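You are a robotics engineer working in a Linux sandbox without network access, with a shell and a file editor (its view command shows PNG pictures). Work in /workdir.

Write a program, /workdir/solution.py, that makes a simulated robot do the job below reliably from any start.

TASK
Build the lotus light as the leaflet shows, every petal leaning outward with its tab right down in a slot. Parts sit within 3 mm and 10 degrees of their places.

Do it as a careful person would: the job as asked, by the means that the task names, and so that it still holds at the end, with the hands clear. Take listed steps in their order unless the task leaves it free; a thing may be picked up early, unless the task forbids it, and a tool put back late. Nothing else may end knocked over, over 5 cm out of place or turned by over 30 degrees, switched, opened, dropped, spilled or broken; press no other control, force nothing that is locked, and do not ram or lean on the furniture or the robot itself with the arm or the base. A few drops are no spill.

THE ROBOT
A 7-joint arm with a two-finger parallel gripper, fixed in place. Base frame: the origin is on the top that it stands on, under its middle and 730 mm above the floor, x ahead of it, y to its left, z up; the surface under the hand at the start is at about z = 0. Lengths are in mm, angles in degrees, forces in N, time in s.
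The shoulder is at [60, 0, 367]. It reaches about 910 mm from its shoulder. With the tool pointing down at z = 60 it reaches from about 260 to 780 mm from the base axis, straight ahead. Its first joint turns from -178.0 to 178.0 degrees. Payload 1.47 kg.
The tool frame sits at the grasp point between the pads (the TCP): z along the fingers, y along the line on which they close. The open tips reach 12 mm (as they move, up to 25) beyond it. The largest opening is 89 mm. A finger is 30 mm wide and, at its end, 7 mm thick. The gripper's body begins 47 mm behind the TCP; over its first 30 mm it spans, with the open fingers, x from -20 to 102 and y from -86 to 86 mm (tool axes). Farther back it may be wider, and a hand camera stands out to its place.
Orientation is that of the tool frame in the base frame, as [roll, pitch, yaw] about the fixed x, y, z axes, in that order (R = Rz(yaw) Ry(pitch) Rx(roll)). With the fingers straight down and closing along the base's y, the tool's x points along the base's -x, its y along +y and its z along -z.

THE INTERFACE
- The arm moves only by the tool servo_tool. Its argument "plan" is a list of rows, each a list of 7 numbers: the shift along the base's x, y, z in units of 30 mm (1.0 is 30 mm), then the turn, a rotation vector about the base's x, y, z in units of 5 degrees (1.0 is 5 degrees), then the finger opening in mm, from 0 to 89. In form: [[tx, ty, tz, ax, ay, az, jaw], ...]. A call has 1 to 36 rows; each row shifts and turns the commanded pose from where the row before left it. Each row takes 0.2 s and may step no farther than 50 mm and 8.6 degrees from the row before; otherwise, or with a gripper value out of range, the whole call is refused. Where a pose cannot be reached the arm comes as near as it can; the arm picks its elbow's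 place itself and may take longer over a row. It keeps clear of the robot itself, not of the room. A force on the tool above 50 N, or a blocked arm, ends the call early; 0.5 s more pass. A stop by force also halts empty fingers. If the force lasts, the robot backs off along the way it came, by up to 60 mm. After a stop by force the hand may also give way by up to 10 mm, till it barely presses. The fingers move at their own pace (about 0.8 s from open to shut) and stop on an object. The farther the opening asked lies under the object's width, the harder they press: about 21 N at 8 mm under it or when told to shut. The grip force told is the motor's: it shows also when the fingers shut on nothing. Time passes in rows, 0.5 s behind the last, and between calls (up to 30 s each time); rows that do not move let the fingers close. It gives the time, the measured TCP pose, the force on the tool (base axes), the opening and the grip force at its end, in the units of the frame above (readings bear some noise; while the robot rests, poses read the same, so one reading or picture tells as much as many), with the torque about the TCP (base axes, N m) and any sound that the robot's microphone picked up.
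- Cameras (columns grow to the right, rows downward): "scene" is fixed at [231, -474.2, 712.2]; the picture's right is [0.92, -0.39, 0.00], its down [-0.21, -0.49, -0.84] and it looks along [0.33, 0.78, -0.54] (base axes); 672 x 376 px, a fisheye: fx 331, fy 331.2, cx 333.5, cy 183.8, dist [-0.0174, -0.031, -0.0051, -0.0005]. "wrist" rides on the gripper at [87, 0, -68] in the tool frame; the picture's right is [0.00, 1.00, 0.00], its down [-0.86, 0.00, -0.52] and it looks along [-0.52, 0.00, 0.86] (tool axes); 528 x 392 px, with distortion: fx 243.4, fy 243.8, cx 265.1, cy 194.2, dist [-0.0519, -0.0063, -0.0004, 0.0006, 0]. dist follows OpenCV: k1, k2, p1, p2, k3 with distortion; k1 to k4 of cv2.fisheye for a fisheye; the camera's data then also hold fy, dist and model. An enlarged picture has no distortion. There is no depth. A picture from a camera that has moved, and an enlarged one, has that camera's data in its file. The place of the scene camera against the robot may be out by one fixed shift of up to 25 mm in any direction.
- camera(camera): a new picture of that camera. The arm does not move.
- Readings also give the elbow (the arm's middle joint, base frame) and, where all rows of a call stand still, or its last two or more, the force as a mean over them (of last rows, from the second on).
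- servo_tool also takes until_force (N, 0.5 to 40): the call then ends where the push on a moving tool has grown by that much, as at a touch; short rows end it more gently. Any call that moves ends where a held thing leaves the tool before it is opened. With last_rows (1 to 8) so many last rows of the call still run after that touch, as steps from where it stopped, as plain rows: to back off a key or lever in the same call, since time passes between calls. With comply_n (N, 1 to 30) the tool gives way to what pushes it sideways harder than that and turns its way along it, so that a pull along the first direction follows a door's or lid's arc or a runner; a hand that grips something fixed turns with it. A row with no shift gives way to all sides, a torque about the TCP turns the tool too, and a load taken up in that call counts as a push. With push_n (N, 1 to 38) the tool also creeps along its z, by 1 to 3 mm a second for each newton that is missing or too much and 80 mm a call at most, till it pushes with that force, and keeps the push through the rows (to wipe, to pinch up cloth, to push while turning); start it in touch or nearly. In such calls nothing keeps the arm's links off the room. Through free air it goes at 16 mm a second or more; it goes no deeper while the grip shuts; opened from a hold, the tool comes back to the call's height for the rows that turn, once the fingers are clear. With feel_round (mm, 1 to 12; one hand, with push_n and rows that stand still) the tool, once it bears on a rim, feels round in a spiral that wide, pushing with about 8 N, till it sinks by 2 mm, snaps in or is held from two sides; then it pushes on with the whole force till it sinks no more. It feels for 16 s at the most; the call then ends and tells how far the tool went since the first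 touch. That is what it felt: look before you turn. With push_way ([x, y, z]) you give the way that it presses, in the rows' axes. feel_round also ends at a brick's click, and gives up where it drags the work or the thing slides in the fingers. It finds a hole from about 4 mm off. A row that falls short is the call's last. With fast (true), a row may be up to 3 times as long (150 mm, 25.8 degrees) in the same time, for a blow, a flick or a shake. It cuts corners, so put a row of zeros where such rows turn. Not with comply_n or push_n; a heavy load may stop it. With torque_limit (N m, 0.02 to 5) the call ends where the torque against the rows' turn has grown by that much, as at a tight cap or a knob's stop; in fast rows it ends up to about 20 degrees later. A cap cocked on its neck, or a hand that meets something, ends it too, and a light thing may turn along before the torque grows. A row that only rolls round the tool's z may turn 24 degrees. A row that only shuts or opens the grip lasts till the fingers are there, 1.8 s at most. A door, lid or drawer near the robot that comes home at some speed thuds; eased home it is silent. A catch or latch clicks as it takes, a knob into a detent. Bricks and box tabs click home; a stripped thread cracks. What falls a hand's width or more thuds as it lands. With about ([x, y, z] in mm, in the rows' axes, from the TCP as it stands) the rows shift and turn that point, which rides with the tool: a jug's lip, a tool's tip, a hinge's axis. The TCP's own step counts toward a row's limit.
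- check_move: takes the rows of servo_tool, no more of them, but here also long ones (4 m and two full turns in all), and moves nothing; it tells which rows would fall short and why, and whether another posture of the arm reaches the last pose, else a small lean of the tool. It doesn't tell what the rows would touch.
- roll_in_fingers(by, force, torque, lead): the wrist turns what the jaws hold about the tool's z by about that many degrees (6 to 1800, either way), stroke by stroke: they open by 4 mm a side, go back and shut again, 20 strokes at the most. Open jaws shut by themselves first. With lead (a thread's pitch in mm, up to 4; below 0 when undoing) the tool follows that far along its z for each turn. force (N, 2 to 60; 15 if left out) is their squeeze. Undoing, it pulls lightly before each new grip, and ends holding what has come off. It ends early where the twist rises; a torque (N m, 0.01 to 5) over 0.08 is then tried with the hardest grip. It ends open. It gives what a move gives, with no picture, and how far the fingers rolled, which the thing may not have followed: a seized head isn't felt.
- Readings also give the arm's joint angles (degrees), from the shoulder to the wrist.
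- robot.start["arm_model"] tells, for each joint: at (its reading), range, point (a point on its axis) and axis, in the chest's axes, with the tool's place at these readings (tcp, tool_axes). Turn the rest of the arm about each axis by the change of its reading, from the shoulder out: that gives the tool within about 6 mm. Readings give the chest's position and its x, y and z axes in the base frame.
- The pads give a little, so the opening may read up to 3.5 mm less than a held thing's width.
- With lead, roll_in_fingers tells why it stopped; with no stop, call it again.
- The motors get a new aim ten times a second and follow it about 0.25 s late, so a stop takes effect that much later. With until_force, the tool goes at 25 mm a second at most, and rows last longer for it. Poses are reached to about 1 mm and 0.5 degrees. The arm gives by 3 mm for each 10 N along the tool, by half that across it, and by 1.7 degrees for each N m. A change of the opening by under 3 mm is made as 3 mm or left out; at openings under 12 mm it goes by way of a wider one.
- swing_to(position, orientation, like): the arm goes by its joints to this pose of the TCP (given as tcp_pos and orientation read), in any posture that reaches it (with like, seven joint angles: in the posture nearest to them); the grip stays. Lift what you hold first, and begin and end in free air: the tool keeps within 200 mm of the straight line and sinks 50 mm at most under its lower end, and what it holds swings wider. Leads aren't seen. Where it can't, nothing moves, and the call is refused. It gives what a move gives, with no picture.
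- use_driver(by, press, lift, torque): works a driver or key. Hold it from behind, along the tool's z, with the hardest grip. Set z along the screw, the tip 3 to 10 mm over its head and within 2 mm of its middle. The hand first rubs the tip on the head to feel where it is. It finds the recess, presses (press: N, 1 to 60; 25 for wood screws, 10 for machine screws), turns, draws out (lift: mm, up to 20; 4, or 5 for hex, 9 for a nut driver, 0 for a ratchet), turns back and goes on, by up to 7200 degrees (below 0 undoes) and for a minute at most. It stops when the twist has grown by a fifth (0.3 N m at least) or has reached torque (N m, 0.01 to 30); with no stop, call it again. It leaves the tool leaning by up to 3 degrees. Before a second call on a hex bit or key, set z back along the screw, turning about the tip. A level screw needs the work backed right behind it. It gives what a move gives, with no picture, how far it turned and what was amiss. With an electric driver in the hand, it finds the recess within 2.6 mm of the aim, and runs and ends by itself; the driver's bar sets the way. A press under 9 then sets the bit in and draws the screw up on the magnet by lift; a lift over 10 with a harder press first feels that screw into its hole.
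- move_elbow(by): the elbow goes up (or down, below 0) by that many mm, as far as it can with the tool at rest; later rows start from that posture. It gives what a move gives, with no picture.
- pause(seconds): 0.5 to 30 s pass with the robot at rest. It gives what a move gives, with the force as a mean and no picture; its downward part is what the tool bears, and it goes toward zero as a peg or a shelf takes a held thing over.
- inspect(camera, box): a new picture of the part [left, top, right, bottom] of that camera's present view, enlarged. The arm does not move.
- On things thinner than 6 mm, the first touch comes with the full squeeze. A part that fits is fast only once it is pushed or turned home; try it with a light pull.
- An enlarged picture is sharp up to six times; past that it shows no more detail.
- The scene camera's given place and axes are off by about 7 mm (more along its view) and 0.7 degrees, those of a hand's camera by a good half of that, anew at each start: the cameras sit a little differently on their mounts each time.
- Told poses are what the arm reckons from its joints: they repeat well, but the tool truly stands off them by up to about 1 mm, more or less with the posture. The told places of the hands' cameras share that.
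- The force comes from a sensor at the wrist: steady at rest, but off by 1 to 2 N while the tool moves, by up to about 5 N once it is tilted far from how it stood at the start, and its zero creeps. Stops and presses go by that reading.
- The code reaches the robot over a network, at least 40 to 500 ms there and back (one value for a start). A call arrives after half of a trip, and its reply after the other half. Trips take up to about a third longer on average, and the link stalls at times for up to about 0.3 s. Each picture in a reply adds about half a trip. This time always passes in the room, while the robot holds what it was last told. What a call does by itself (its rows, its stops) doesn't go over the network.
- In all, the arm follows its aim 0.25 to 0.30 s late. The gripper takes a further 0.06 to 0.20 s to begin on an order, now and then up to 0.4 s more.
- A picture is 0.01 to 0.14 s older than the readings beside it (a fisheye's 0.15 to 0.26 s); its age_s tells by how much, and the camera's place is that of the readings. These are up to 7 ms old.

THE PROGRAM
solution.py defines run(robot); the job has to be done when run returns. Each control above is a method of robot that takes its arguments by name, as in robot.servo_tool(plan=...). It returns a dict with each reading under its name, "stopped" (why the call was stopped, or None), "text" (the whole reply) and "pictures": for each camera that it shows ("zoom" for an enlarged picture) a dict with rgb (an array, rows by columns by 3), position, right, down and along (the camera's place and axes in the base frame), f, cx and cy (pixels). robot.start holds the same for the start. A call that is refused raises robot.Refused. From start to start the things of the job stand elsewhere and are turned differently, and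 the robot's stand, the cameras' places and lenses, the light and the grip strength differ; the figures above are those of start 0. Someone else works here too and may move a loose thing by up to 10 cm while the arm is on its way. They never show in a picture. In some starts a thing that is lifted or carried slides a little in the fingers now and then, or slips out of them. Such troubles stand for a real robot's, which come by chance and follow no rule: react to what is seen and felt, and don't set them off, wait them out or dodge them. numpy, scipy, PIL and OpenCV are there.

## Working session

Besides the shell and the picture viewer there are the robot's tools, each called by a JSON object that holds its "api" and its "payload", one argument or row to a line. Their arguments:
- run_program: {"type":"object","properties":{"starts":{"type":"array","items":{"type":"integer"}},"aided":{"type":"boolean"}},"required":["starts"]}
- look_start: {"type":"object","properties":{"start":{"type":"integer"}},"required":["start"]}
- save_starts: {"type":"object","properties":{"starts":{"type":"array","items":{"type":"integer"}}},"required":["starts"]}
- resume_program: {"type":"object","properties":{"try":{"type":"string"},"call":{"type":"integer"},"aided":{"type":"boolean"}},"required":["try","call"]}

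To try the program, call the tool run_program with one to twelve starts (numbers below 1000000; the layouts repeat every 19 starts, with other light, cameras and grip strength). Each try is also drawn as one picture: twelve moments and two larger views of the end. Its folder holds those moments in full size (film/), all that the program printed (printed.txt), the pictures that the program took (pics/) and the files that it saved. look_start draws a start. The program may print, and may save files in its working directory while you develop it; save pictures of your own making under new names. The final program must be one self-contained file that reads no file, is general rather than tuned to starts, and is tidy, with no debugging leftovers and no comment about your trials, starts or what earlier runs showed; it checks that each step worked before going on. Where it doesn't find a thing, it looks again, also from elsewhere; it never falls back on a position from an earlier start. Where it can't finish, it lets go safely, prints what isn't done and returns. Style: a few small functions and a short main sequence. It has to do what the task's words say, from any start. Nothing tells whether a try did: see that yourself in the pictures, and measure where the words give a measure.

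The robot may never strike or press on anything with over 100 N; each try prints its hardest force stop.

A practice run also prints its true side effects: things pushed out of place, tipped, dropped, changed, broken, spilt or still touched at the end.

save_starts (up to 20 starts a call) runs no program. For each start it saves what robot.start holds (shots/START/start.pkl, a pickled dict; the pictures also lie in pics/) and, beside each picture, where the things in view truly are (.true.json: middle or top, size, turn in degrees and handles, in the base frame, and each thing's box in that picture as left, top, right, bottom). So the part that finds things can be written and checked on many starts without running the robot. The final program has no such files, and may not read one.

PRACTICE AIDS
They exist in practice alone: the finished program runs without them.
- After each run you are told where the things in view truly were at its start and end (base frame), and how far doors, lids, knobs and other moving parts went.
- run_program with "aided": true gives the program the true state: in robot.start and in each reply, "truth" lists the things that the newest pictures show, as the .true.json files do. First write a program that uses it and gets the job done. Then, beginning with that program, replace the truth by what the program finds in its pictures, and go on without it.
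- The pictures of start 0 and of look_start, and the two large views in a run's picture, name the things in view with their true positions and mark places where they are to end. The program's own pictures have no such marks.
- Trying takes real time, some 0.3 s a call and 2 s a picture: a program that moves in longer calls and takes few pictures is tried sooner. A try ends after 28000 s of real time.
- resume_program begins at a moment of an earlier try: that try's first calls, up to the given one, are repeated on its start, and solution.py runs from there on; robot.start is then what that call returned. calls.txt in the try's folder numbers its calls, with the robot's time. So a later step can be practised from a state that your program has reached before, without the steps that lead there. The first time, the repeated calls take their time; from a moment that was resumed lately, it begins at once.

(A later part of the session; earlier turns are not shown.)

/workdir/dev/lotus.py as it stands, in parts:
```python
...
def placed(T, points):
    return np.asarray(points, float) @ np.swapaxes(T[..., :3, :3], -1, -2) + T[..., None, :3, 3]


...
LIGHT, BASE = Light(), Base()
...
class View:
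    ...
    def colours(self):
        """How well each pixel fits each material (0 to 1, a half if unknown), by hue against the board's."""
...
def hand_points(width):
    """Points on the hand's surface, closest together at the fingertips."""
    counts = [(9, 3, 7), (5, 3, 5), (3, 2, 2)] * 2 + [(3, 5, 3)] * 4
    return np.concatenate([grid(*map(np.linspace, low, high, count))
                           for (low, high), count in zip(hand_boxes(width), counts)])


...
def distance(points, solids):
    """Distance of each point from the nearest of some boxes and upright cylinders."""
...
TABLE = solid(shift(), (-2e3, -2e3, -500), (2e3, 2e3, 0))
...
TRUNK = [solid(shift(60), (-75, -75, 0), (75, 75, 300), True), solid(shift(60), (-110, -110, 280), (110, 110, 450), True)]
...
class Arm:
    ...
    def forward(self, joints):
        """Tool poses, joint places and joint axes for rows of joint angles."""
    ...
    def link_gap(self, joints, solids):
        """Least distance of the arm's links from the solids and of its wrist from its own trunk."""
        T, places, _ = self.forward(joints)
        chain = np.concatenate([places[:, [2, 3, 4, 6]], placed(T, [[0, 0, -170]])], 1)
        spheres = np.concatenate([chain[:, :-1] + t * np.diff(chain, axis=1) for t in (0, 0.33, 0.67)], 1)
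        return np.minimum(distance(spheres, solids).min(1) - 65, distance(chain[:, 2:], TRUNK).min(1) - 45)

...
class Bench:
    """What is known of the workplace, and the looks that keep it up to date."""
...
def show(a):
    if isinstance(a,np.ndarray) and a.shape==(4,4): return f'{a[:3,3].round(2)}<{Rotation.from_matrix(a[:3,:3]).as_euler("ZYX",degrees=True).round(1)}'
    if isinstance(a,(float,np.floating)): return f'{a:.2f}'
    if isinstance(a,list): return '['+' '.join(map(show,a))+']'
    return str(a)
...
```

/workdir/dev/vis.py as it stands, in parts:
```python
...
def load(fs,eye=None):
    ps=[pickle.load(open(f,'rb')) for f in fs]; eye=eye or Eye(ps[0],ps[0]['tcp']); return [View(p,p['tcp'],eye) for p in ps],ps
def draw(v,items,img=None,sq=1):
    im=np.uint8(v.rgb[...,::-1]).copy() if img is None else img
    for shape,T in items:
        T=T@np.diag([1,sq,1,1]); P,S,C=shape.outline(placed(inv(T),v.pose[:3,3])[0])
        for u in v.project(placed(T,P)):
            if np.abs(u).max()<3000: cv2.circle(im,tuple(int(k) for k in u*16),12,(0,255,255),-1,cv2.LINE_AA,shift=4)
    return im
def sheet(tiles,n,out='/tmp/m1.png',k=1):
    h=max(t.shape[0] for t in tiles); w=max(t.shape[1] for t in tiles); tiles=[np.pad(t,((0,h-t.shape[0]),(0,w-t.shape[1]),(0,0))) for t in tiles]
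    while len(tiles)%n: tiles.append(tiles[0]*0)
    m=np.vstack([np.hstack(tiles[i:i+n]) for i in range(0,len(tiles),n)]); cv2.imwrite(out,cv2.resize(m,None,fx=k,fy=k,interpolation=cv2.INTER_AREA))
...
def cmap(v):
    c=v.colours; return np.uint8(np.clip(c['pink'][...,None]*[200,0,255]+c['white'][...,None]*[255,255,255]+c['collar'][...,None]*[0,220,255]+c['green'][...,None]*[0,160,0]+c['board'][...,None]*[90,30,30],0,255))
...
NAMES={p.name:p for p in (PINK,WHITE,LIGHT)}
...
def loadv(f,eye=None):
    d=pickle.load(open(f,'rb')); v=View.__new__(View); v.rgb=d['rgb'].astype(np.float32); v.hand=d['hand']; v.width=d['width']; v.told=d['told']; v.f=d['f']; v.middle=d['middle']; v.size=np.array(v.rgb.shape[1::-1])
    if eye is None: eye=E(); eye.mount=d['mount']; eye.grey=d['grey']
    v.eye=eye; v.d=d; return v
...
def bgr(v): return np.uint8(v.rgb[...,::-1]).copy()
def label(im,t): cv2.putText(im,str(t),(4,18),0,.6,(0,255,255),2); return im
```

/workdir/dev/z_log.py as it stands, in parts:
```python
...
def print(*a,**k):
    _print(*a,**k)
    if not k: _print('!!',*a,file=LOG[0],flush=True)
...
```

{"api": "run_program", "payload": {
  "starts": [9]
}}

```text
start 9: the program ran to its end; ended at 1046 s after 436 calls; force stops 0; side effects: none; picture: runs/014_start9/film.png
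truly, at the start (base frame, mm): electric tea light middle [440.0, -120.0, 25.0], turned -164.0 degrees; pink lotus petal middle [224.0, 247.0, 40.0], turned -90.0 degrees; pink lotus petal middle [314.0, 247.0, 40.0], turned -90.0 degrees; pink lotus petal middle [404.0, 247.0, 40.0], turned -90.0 degrees; pink lotus petal middle [269.0, 137.0, 40.0], turned -90.0 degrees; pink lotus petal middle [359.0, 137.0, 40.0], turned -90.0 degrees; white lotus petal middle [224.0, -440.0, 45.0], turned -90.0 degrees; white lotus petal middle [314.0, -440.0, 45.0], turned -90.0 degrees; white lotus petal middle [404.0, -440.0, 45.0], turned -90.0 degrees; white lotus petal middle [269.0, -340.0, 45.0], turned -90.0 degrees; white lotus petal middle [359.0, -340.0, 45.0], turned -90.0 degrees; lotus base middle [289.0, -100.0, 16.0], turned -90.0 degrees; lotus project board middle [324.0, -100.0, 11.0], turned -90.0 degrees; lotus leaflet middle [589.0, -100.0, 133.0], turned -90.0 degrees
truly, at the end (base frame, mm): electric tea light middle [440.0, -120.0, 25.0], turned -164.0 degrees; pink lotus petal middle [224.0, 247.0, 40.0], turned -90.0 degrees; pink lotus petal middle [314.0, 247.0, 40.0], turned -90.0 degrees; pink lotus petal middle [404.0, 247.0, 40.0], turned -90.0 degrees; pink lotus petal middle [269.0, 137.0, 40.0], turned -90.0 degrees; pink lotus petal middle [359.0, 137.0, 40.0], turned -90.0 degrees; white lotus petal middle [224.0, -440.0, 45.0], turned -90.0 degrees; white lotus petal middle [314.0, -440.0, 45.0], turned -90.0 degrees; white lotus petal middle [404.0, -440.0, 45.0], turned -90.0 degrees; white lotus petal middle [269.0, -340.0, 45.0], turned -90.0 degrees; white lotus petal middle [359.0, -340.0, 45.0], turned -90.0 degrees
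Looking again: the arm found no way to its next place.
Looking again: the arm found no way to its next place.
Looking again: the arm found no way to its next place.
Looking again: the arm found no way to its next place.
Looking again: the arm found no way to its next place.
Looking again: the arm found no way to its next place.
Looking again: the arm found no way to its next place.
Looking again: the arm found no way to its next place.
Looking again: the arm found no way to its next place.
Not in place: tea light, pink petal, pink petal, pink petal, pink petal, pink petal, white petal, white petal, white petal, white petal, white petal.
```

```bash
cd /workdir; head -70 runs/014_start9/log.txt | cut -c1-400; grep -n -i "refus" runs/014_start9/calls.txt | head -5; sed -n 20,50p runs/014_start9/calls.txt | cut -c1-300
```

```text
photo 1 5.40 [ 272.4 -304.5  447.9]<[ -55.1  -10.2 -179.9]
photo 2 10.00 [430.8   0.2 448.2]<[  0.2 -10.1 179.6]
photo 3 12.80 [271.3 304.3 448.3]<[ 55.   -9.8 179.7]
photo 4 17.00 [306.1 -92.5 200.4]<[ 21.4  12.  180. ]
photo 5 19.60 [290.2 -82.2 201.1]<[  96.5   12.1 -179.9]
photo 6 25.20 [ 281.6 -109.5  200.7]<[-133.8   11.9 -180. ]
photo 7 28.80 [ 300.1 -111.4  200.5]<[-58.8  12.1 179.8]
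photo 8 34.20 [ 340.8 -137.5  189.8]<[ 141.3  -13.9 -179.9]
photo 9 42.50 [354.9 -97.2 189.4]<[-178.3  -14.   179.9]
base [288.86 -99.74  25.88]<[0.1 0.  0. ] board [324.48 -99.92   0.  ]<[ 0. -0. -0.] leaflet [164.74   1.59   0.  ]<[-0.  0.  0.] mount [   0.76  -38.02 -102.04]<[ 0.1 -0.  -0.2] grey [0.07 0.03] rms 0.41 [ 0.11  0.14  0.07 -0.18 -0.03  0.09 -0.18]
photo 10 48.70 [ 466.6 -102.3  328.9]<[  35.3   14.8 -179.8]
photo 11 51.40 [384.5 -59.7 327.9]<[ 90.3  14.9 179.9]
photo 12 54.60 [ 370.3 -149.5  344.2]<[145.3   0.2 180. ]
detect pink petal [ 518.53 -193.87   54.  ] [ 514.26 -224.87   38.28]<[111.8   8.7  -5.2] [0.23 0.28 0.25] 0.08
detect pink petal [ 518.53 -270.87   54.  ] [ 565.95 -283.03   79.03]<[120.9  56.7 -60. ] [0.29 0.30 0.22] 0.15
detect pink petal [ 504.53 -228.87   39.  ] [ 528.33 -269.48   21.81]<[ 80.8  43.1 -18.8] [0.25 0.25 0.26] 0.09
detect pink petal [ 518.53 -144.87   54.  ] [ 533.13 -162.4    48.91]<[ 61.9 -20.2 -20.5] [0.26 0.31 0.31] 0.22
detect pink petal [525.53 -53.87  69.  ] [520.92 -90.85  33.37]<[101.2   1.9  27.7] [0.27 0.27 0.24] 0.17
detect pink petal [ 539.53 -326.87    9.  ] [ 555.89 -364.8    25.89]<[  35.3   58.6 -126.1] [0.31 0.30 0.24] 0.19
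detect pink petal [532.53  -4.87  69.  ] [500.7   33.53 103.01]<[-57.5  77.  -19.8] [0.28 0.39 0.36] 0.10
detect white petal [ 252.53 -368.87   24.  ] [ 268.83 -330.08   22.52]<[-89.9   1.5  -0.2] [0.76 0.76 0.76] 0.89
detect white petal [ 350.53 -361.87   24.  ] [ 358.97 -330.11   22.31]<[-89.6   1.7   0.3] [0.77 0.77 0.77] 0.94
detect white petal [ 504.53 -186.87   39.  ] [ 516.84 -161.62    1.65]<[-102.7   47.7    4.1] [0.29 0.29 0.26] 0.32
detect white petal [ 504.53 -165.87   39.  ] [ 508.26 -154.19   12.54]<[-93.4  58.    0.9] [0.26 0.28 0.27] 0.30
detect white petal [ 518.53 -165.87   54.  ] [ 525.33 -152.55   47.19]<[-11.2  -0.3  32.8] [0.30 0.29 0.27] 0.42
detect white petal [ 525.53 -291.87   69.  ] [ 562.66 -301.86   92.21]<[  41.5   68.  -133. ] [0.50 0.49 0.44] 0.41
detect white petal [ 532.53 -179.87   69.  ] [ 528.12 -176.26   40.95]<[173.4 -21.4  14.3] [0.25 0.26 0.25] 0.36
detect white petal [ 434.53 -109.87   24.  ] [437.94 -91.37  50.23]<[-86.1 -36.6 179.9] [0.32 0.32 0.30] 0.37
detect white petal [ 504.53 -277.87   39.  ] [ 497.75 -257.23    1.21]<[-21.6   6.4  38.1] [0.39 0.38 0.38] 0.31
detect white petal [497.53 -60.87  24.  ] [510.89 -32.56 -15.26]<[-138.3   13.9  -10.8] [0.29 0.30 0.29] 0.23
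detect white petal [ 504.53 -158.87   69.  ] [ 531.13 -182.4    43.58]<[175.9 -14.   25.6] [0.25 0.22 0.21] 0.36
detect white petal [ 427.53 -130.87   24.  ] [ 463.19 -118.06   34.61]<[ 157.1  -32.5 -157.9] [0.35 0.34 0.32] 0.41
survey [ 384.53 -159.87   25.  ] [[white petal [ -55.84 -230.11   22.52]<[-89.9   1.5  -0.2]] [white petal [  34.3  -230.21   22.31]<[-89.6   1.7   0.3]] [white petal [ 238.02 -202.13   92.21]<[  41.4   68.  -133. ]]]
photo 13 63.10 [370.9 -41.5 328.6]<[ 35.  15. 180.]
photo 14 65.80 [288.7  -0.1 328.4]<[ 90.1  15.1 179.8]
photo 15 69.10 [ 342.7 -137.   337.9]<[ 145.   -15.2 -179.9]
  base [-0.04  0.02 -0.09]<[-0.  0. -0.] 0.95
detect white petal [ 499.86 -147.74   24.  ] [ 523.07 -127.05  -35.93]<[-152.9   12.4    0.3] [0.33 0.39 0.33] 0.16
detect white petal [ 443.86 -105.74   24.  ] [ 447.6  -148.91   18.98]<[145.8 -75.4 140.5] [0.44 0.30 0.34] 0.36
detect white petal [ 492.86 -126.74   24.  ] [ 514.2  -165.83   -0.02]<[ 31.2 -61.8 -80.1] [0.35 0.30 0.28] 0.20
detect white petal [ 429.86 -119.74    9.  ] [ 450.24 -143.81   41.03]<[133.8 -32.1 166. ] [0.43 0.30 0.24] 0.40
detect white petal [ 457.86 -126.74    9.  ] [ 459.46 -147.5    12.36]<[137.1 -85.2 167.6] [0.43 0.34 0.36] 0.41
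detect white petal [ 422.86 -112.74   39.  ] [420.55 -94.13  41.3 ]<[ -66.2  -46.6 -169.8] [0.43 0.23 0.30] 0.40
detect white petal [ 436.86 -133.74   24.  ] [ 459.26 -145.47    7.87]<[127.5  55.3   1. ] [0.44 0.44 0.31] 0.44
detect white petal [471.86 -42.74  69.  ] [507.75 -16.43  44.91]<[-99.7 -55.3 164.4] [0.33 0.30 0.31] 0.28
detect white petal [471.86 -21.74  69.  ] [487.39   4.63  73.64]<[-96.6 -59.3 168.8] [0.28 0.26 0.23] 0.19
detect white petal [478.86  -7.74  54.  ] [486.87   8.9   66.28]<[-94.9  71.8   9.3] [0.32 0.32 0.29] 0.21
detect white petal [485.86 -56.74  39.  ] [507.93 -16.45  44.9 ]<[-100.   -55.8  164. ] [0.28 0.33 0.33] 0.28
detect white petal [485.86 -42.74  54.  ] [509.04 -20.19  40.32]<[-89.6 -56.8 151.1] [0.33 0.31 0.31] 0.26
detect white petal [485.86 -28.74  39.  ] [521.31 -16.94  22.94]<[-46.7  32.2  88.6] [0.33 0.28 0.37] 0.28
survey [288.86 -99.74  25.  ] [[white petal [ -55.84 -230.11   22.52]<[-89.9   1.5  -0.2]] [white petal [  34.3  -230.21   22.31]<[-89.6   1.7   0.3]] [white petal [ 238.02 -202.13   92.21]<[  41.4   68.  -133. ]]]
photo 16 75.90 [ 446.4 -262.4  328.6]<[ 34.8  15.3 179.8]
photo 17 78.70 [ 364.7 -219.3  328.6]<[ 89.8  15.2 179.9]
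photo 18 88.70 [ 282.6 -263.   328.8]<[145.   15.3 179.9]
detect pink petal [ 519.66 -276.89   54.  ] [ 560.97 -299.73   25.35]<[111.  -51.2 -96.3] [0.30 0.26 0.19] 0.14
detect pink petal [ 505.66 -192.89   69.  ] [ 505.31 -223.96   49.35]<[113.7   5.2   4.9] [0.28 0.28 0.27] 0.09
detect pink petal [ 519.66 -192.89   54.  ] [ 568.86 -188.91   26.23]<[149.1  12.8 -34. ] [0.24 0.30 0.33] 0.14
detect pink petal [ 498.66 -234.89   39.  ] [ 514.5  -222.46  -13.18]<[176.4 -32.6  -2.1] [0.19 0.17 0.21] 0.11
detect white petal [ 211.66 -458.89   39.  ] [ 223.55 -430.59   22.38]<[-89.1   2.5   0.3] [0.75 0.75 0.65] 0.95
detect white petal [ 260.66 -353.89   39.  ] [ 268.53 -330.8    22.4 ]<[-89.5   1.6   0.2] [0.80 0.80 0.80] 0.96
detect white petal [ 302.66 -451.89   39.  ] [ 313.58 -430.47   22.4 ]<[-89.3   2.1   0.2] [0.78 0.78 0.78] 0.97
detect white petal [ 344.66 -339.89   54.  ] [ 358.61 -330.68   22.43]<[-89.6   1.6   0.2] [0.80 0.79 0.80] 0.97
detect white petal [ 393.66 -444.89   54.  ] [ 403.81 -430.3    22.37]<[-89.6   2.3   0.4] [0.78 0.78 0.78] 0.98
detect white petal [ 498.66 -297.89   24.  ] [ 521.74 -315.59   31.46]<[  29.7   56.8 -102.6] [0.31 0.27 0.31] 0.37
detect white petal [ 498.66 -276.89   24.  ] [ 498.9  -264.93   -0.06]<[-30.   -1.5  26.4] [0.31 0.32 0.32] 0.40
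detect white petal [ 498.66 -255.89   24.  ] [ 491.62 -247.75   29.03]<[-16.   46.7  71.3] [0.29 0.29 0.20] 0.35
detect white petal [ 505.66 -290.89   54.  ] [ 483.51 -255.37   24.98]<[-21.8  54.6  42.7] [0.32 0.24 0.23] 0.36
survey [ 364.66 -319.89   25.  ] [[white petal [ 238.02 -202.13   92.21]<[  41.4   68.  -133. ]] [white petal [-101.2  -330.58   22.38]<[-89.1   2.5   0.3]] [white petal [ -56.14 -230.83   22.4 ]<[-89.5   1.6   0.2]] [white petal [ -11.17 -330.54   22.4 ]<[-89.4   2.1   0.2]] [white petal [  33.94 -230.79   22.43]<[-89.6   1.6   0.2]] [white petal [  79.07 -330.45   22.37]<[-89.6   2.3   0.4]]]
photo 19 100.90 [445.4 177.5 328.7]<[ 34.9  14.9 179.9]
photo 20 103.40 [363.7 219.6 328.1]<[ 90.4  15.1 179.9]
20 42.9 s inspect
21 48.7 s swing_to
22 49.1 s inspect
23 51.4 s swing_to
24 51.8 s inspect
25 54.6 s swing_to
26 54.9 s inspect
27 63.1 s swing_to
28 63.5 s inspect
29 65.8 s swing_to
30 66.2 s inspect
31 69.1 s swing_to
32 69.5 s inspect
33 75.9 s swing_to
34 76.2 s inspect
35 78.7 s swing_to
36 79.0 s inspect
37 80.7 s swing_to
38 86.6 s swing_to
39 88.7 s swing_to
40 89.1 s inspect
41 94.5 s swing_to
42 98.5 s swing_to
43 100.9 s swing_to
44 101.2 s inspect
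45 103.4 s swing_to
46 103.8 s inspect
47 106.2 s swing_to
48 106.6 s inspect
49 113.0 s swing_to
50 116.7 s swing_to
```

```bash
cd /workdir; grep -v "^detect" runs/014_start9/log.txt | cut -c1-260 | sed -n 26,75p; cat > dev/v.py <<'E'
from vis import *
run=sys.argv[1]; ids=[]
for a in sys.argv[2].split(','):
    a=a.split('-'); ids+=range(int(a[0]),int(a[-1])+1)
mode=sys.argv[3] if len(sys.argv)>3 else 'o'; tiles=[]; d0=glob.glob(f'/workdir/runs/{run}*')[0]
for i in ids:
    v=loadv(f'{d0}/v{i:03d}.pkl'); d=v.d
    try: n=pickle.load(open(f'{d0}/v{i+1:03d}.pkl','rb'))
    except Exception: n=d
    if 'r' in mode: tiles.append(label(bgr(v),i))
    if 'o' in mode:
        items=[(NAMES[k],T) for k,T in d['things']]+([(BASE,n['base'])] if n['base'] is not None else [])
        im=draw(v,items); h=n['held'] or d['held']
        if h and d['held']: im=draw(v,[(NAMES[h[0]],v.hand@h[1])],im,min(1,(v.width+1)/NAMES[h[0]].width))
        tiles.append(label(im,i))
    if 'c' in mode: tiles.append(cmap(v))
    if 'f' in mode: tiles.append(np.uint8(255*np.dstack([v.colours['cream'],v.colours['flame'],v.colours['flame']])))
n=int(sys.argv[4]) if len(sys.argv)>4 else 3
sheet(tiles,n,k=min(1,3.3/n))
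E
python dev/v.py 014 10-12 rfc
```

```text
photo 21 106.20 [282.  176.3 328. ]<[ 145.2   14.8 -180. ]
survey [364.3  120.11  25.  ] [[white petal [ 238.02 -202.13   92.21]<[  41.4   68.  -133. ]] [white petal [-101.2  -330.58   22.38]<[-89.1   2.5   0.3]] [white petal [ -56.14 -230.83   22.4 ]<[-89.5   1.6   0.2]] [white petal [ -11.17 -330.54   22.4 ]<[-89.4 
photo 22 118.50 [ 226.7 -262.2  328.3]<[ 35.2  15.1 180. ]
photo 23 121.70 [ 144.6 -301.8  343.6]<[ 90.2   0.  179.9]
SWING False [-91.21 -51.19  -7.69 159.11   7.92  64.79 115.6 ] [ -65.   -32.2   -8.   143.3   -4.4   68.6 -160.4] None
SWING False [-91.21 -51.19  -7.69 159.11   7.92  64.79 115.6 ] [-90.2 -15.    0.6 134.9   0.2  60.2 -22.8] None
SWING False [-91.21 -51.19  -7.69 159.11   7.92  64.79 115.6 ] [-105.8  -15.1    2.2  135.1    0.9   60.   114.6] None
!! Looking again: the arm found no way to its next place.
photo 24 144.80 [  52.8 -317.8  328.5]<[  35.1   15.  -179.9]
photo 25 151.80 [ -29.2 -275.4  328.5]<[  90.3   15.  -179.9]
photo 26 155.00 [-110.5 -318.2  328.5]<[144.9  14.8 179.8]
survey [ -29.1 -375.7   25. ] [[white petal [ 238.02 -202.13   92.21]<[  41.4   68.  -133. ]] [white petal [-101.2  -330.58   22.38]<[-89.1   2.5   0.3]] [white petal [ -56.14 -230.83   22.4 ]<[-89.5   1.6   0.2]] [white petal [ -11.17 -330.54   22.4 ]<[-89.4 
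photo 27 162.80 [ 466.2 -101.8  328.7]<[ 34.9  14.9 179.8]
photo 28 165.50 [384.  -59.8 328. ]<[  90.4   15.  -179.9]
photo 29 168.70 [ 370.  -149.2  343.8]<[145.   -0.1 179.7]
survey [ 384.53 -159.87   25.  ] [[white petal [ 238.02 -202.13   92.21]<[  41.4   68.  -133. ]] [white petal [-101.2  -330.58   22.38]<[-89.1   2.5   0.3]] [white petal [ -56.14 -230.83   22.4 ]<[-89.5   1.6   0.2]] [white petal [ -11.17 -330.54   22.4 ]<[-89
photo 30 176.80 [370.6 -42.1 328.5]<[ 35.   15.  179.9]
photo 31 179.40 [289.2   0.4 328.2]<[ 90.1  15.  180. ]
photo 32 182.70 [ 342.7 -137.5  337.5]<[144.9 -15.  179.9]
  base [-0.17 -0.23 -0.1 ]<[-0.  0. -0.] 0.96
survey [288.82 -99.73  25.  ] [[white petal [ 238.02 -202.13   92.21]<[  41.4   68.  -133. ]] [white petal [-101.2  -330.58   22.38]<[-89.1   2.5   0.3]] [white petal [ -56.14 -230.83   22.4 ]<[-89.5   1.6   0.2]] [white petal [ -11.17 -330.54   22.4 ]<[-89.4 
photo 33 189.10 [ 447.1 -262.6  327.8]<[  34.9   14.9 -179.9]
photo 34 191.90 [ 365.3 -219.7  328.2]<[ 90.2  14.9 180. ]
photo 35 202.00 [ 282.8 -262.8  328.6]<[144.8  15.2 179.9]
survey [ 364.66 -319.89   25.  ] [[white petal [ 238.02 -202.13   92.21]<[  41.4   68.  -133. ]] [white petal [-101.2  -330.58   22.38]<[-89.1   2.5   0.3]] [pink petal [-55.69 258.65  21.66]<[-89.3   0.6   0.2]] [pink petal [-10.54 369.07  22.03]<[-89.6   1.4
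photo 36 213.30 [446.6 177.9 328.5]<[  35.    15.1 -179.8]
photo 37 215.80 [364.2 220.4 328.7]<[ 90.2  14.8 179.8]
photo 38 218.50 [282.7 176.9 328.4]<[145.1  15.1 179.9]
survey [364.3  120.11  25.  ] [[white petal [ 238.02 -202.13   92.21]<[  41.4   68.  -133. ]] [white petal [-101.2  -330.58   22.38]<[-89.1   2.5   0.3]] [white petal [ -55.76 -230.42   22.11]<[-89.9   1.9   0.3]] [white petal [ -10.94 -330.34   22.  ]<[-89.4 
photo 39 231.20 [ 226.2 -263.4  328.4]<[ 35.   15.1 180. ]
photo 40 234.40 [ 144.2 -302.9  343.9]<[ 90.1  -0.1 179.9]
SWING False [-91.21 -51.19  -7.69 159.11   7.92  64.79 115.6 ] [-88.6 -14.9  -1.  134.8  -0.2  60.1 -22.5] None
SWING False [-91.21 -51.19  -7.69 159.11   7.92  64.79 115.6 ] [-101.5  -15.1   -1.7  135.1   -0.4   59.8  115.8] None
SWING False [-91.21 -51.19  -7.69 159.11   7.92  64.79 115.6 ] [-101.5  -15.1   -1.7  135.1   -0.4   59.8  115.8] None
!! Looking again: the arm found no way to its next place.
photo 41 255.90 [  52.  -319.5  328.9]<[  34.9   14.9 -179.8]
photo 42 262.90 [ -29.8 -276.4  328.3]<[  90.2   15.1 -179.9]
photo 43 266.10 [-111.8 -319.5  328.3]<[144.9  15.  179.7]
survey [ -29.4 -376.2   25. ] [[white petal [ 238.02 -202.13   92.21]<[  41.4   68.  -133. ]] [white petal [-101.2  -330.58   22.38]<[-89.1   2.5   0.3]] [white petal [ -55.76 -230.42   22.11]<[-89.9   1.9   0.3]] [white petal [ -10.94 -330.34   22.  ]<[-89.4 
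photo 44 274.40 [ 466.2 -102.5  328.2]<[ 35.3  15.1 179.9]
photo 45 277.30 [384.  -60.6 328.1]<[ 89.9  15.1 179.8]
photo 46 280.50 [ 369.6 -151.   343.7]<[144.9  -0.2 179.9]
survey [ 384.53 -159.87   25.  ] [[white petal [ 238.02 -202.13   92.21]<[  41.4   68.  -133. ]] [white petal [-101.2  -330.58   22.38]<[-89.1   2.5   0.3]] [white petal [ -55.76 -230.42   22.11]<[-89.9   1.9   0.3]] [white petal [ -10.94 -330.34   22.  ]<[-89
photo 47 289.20 [370.3 -43.  328.9]<[ 34.9  14.8 179.7]
photo 48 291.90 [288.2  -0.2 328.6]<[ 90.1  15.1 180. ]
photo 49 296.00 [ 342.  -137.7  337.5]<[ 145.1  -15.1 -180. ]
  base [ 0.09  0.41 -0.18]<[ 0.  0. -0.] 0.95
survey [288.64 -99.96  25.  ] [[white petal [ 238.02 -202.13   92.21]<[  41.4   68.  -133. ]] [white petal [-101.2  -330.58   22.38]<[-89.1   2.5   0.3]] [white petal [ -55.76 -230.42   22.11]<[-89.9   1.9   0.3]] [white petal [ -10.94 -330.34   22.  ]<[-89.4 
photo 50 302.80 [ 446.5 -262.7  327.7]<[  35.1   15.1 -179.8]
photo 51 305.70 [ 364.7 -219.5  328.2]<[ 90.   15.2 179.9]
```

View /tmp/m1.png

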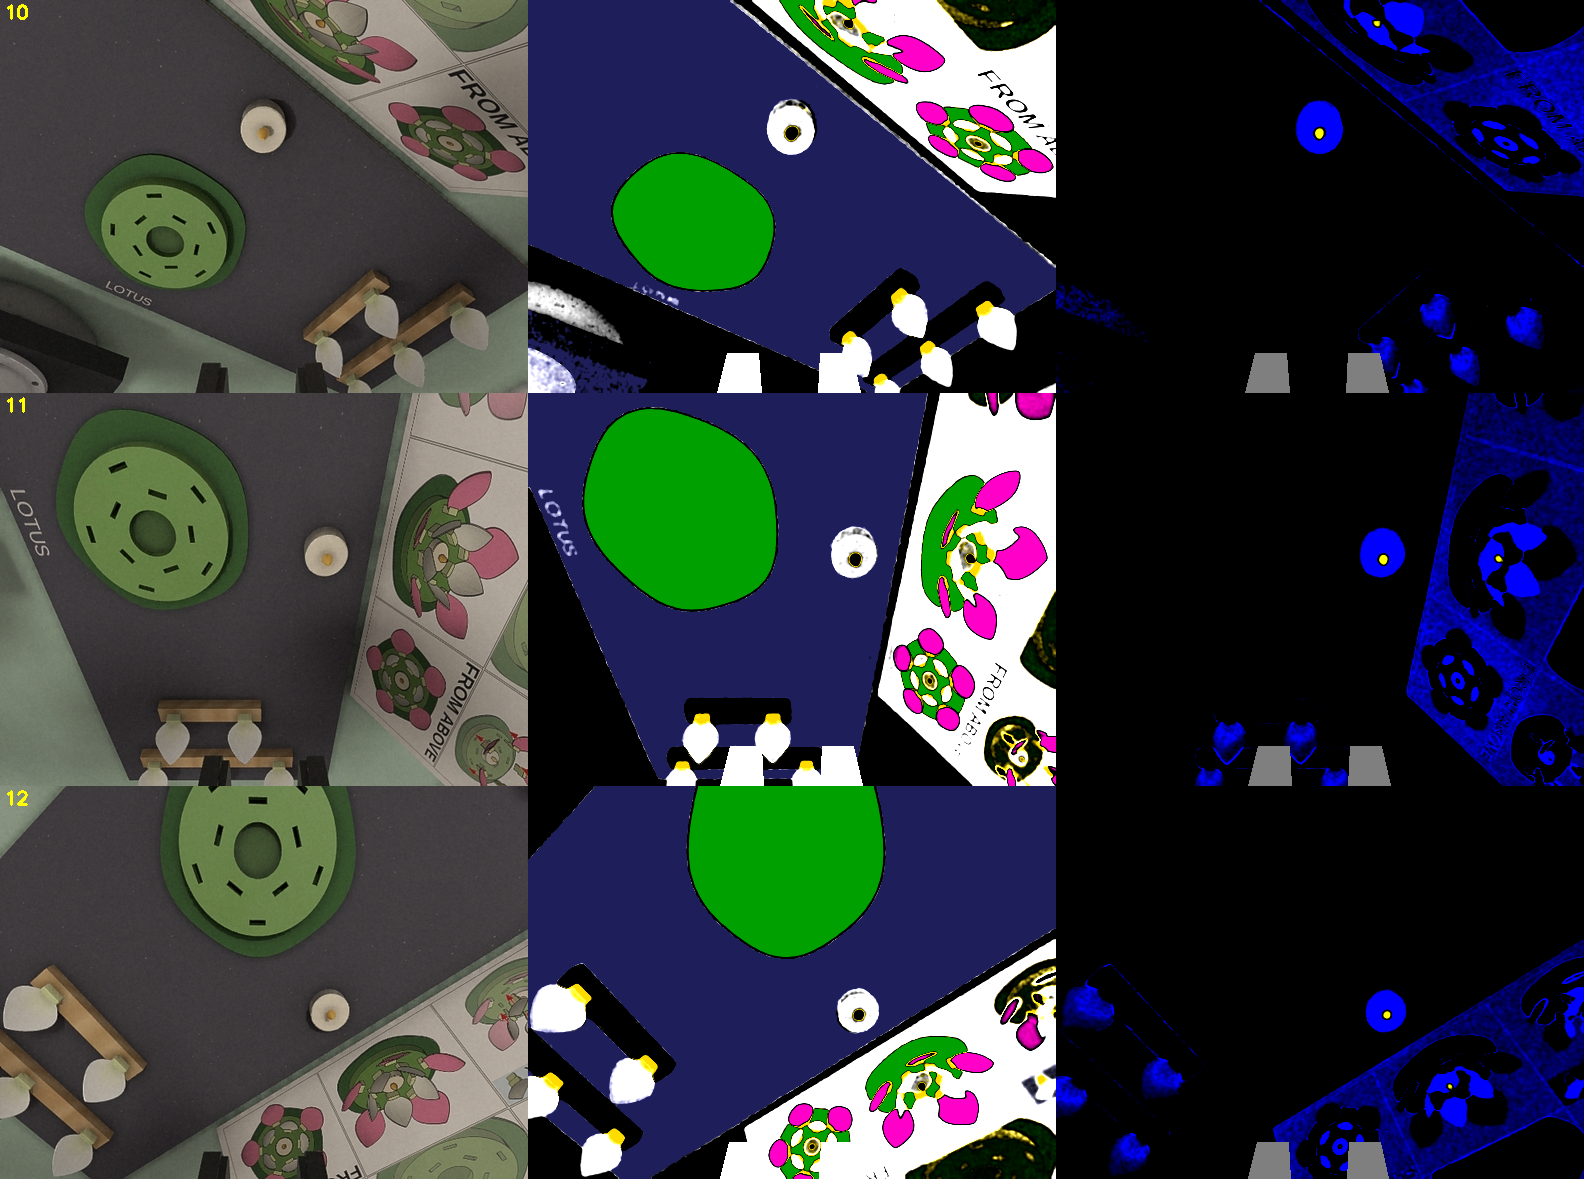

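```bash
cd /workdir; cat > dev/t7.py <<'E'
from vis import *
st=pickle.load(open('runs/014_start9/state.pkl','rb'))
class R: start=st['start']
b=Bench(R); a=b.arm
print(a.limits, st['start']['arm_model'])
for q in ([-91.21,-51.19,-7.69,159.11,7.92,64.79,115.6],[-72.6,-59.8,54.3,169.9,50.2,66.,116.4],[-7.2,-35.8,-13.1,170.5,-10.8,45.1,-90.3]):
    T,P,_=a.forward(np.array([q])); print(show(T[0]),P[0].round(0).tolist(),placed(T[0],[[87,0,-68],[117,0,-112]]), distance(placed(T[0],hand_points(20)),TRUNK).min(),a.link_gap(np.array([q]),[TABLE]))
E
python dev/t7.py; grep -h "refus\|body" runs/00[5-9]*/printed.txt runs/01*/printed.txt | cut -c1-250 | head -30
```

```text
[[-175. -116. -175.   -3. -175.  -95. -175.]
 [ 175.  118.  175.  181.  175.  178.  175.]] {'at': [-53.92, -21.92, 5.43, 144.54, 2.42, 57.33, 129.86], 'range': [[-175.0, 175.0], [-116.0, 118.0], [-175.0, 175.0], [-3.0, 181.0], [-175.0, 175.0], [-95.0, 178.0], [-175.0, 175.0]], 'point': [[60.0, 0.0, 0.0], [60.0, 0.0, 0.0], [-4.4, 88.4, 271.9], [28.2, 52.1, 291.4], [242.1, -199.3, 171.6], [242.1, -199.3, 171.6], [290.7, -257.6, 74.5]], 'axis': [[0.0, 0.0, 1.0], [0.8082, 0.589, 0.0], [-0.2198, 0.3017, 0.9277], [0.7528, 0.6573, -0.0353], [0.539, -0.6464, -0.5401], [0.7681, 0.6404, 0.0002], [-0.0001, 0.0004, -1.0]], 'slides': [False, False, False, False, False, False, False], 'tcp': [290.7, -257.6, -75.3], 'tool_axes': [[-1.0, 0.0007, 0.0001], [0.0007, 1.0, 0.0004], [-0.0001, 0.0004, -1.0]]}
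[  62.73 -263.06  328.29]<[145.  15. 180.] [[60.0, 0.0, 367.0], [60.0, 0.0, 367.0], [65.0, 228.0, 551.0], [57.0, 196.0, 591.0], [24.0, -152.0, 558.0], [24.0, -152.0, 558.0], [31.0, -241.0, 473.0]] [[ -20.57 -204.82  371.45]
 [ -53.66 -181.7   406.19]] 58.53434984840416 [63.26]
[ 264.48 -100.2   200.02]<[180.  -0. 180.] [[60.0, 0.0, 367.0], [60.0, 0.0, 367.0], [-16.0, 242.0, 514.0], [29.0, 240.0, 541.0], [231.0, -32.0, 447.0], [231.0, -32.0, 447.0], [264.0, -100.0, 350.0]] [[ 177.49 -100.17  268.03]
 [ 147.5  -100.16  312.03]] 2.15858989043015 [18.78]
[293.24 -75.81 199.91]<[  80.1    0.  -180. ] [[60.0, 0.0, 367.0], [60.0, 0.0, 367.0], [-110.0, 22.0, 605.0], [-70.0, 5.0, 635.0], [219.0, -62.0, 447.0], [219.0, -62.0, 447.0], [293.0, -76.0, 350.0]] [[308.22   9.9  267.89]
 [313.39  39.46 311.89]] 72.96446390361521 [15.4]
refused [279.84625662 -39.75942939 300.        ] it found no way there; nothing moved
refused [ 124.59033653 -256.74658772  300.        ] it found no way there; nothing moved
  down [ 1.8  1.7 -1.6  0.3 -1.7 -1.7  1.5] [-0.1 -0.2 58.1] ["out of reach, approached as far as the arm can: row 1 (row 1: the arm would meet the robot's body; short by 29.0 mm and 0.0 degrees)"]
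refused [ 252. -100.  139.] it found no way there; nothing moved
refused [289. -37. 127.] it found no way there; nothing moved
```

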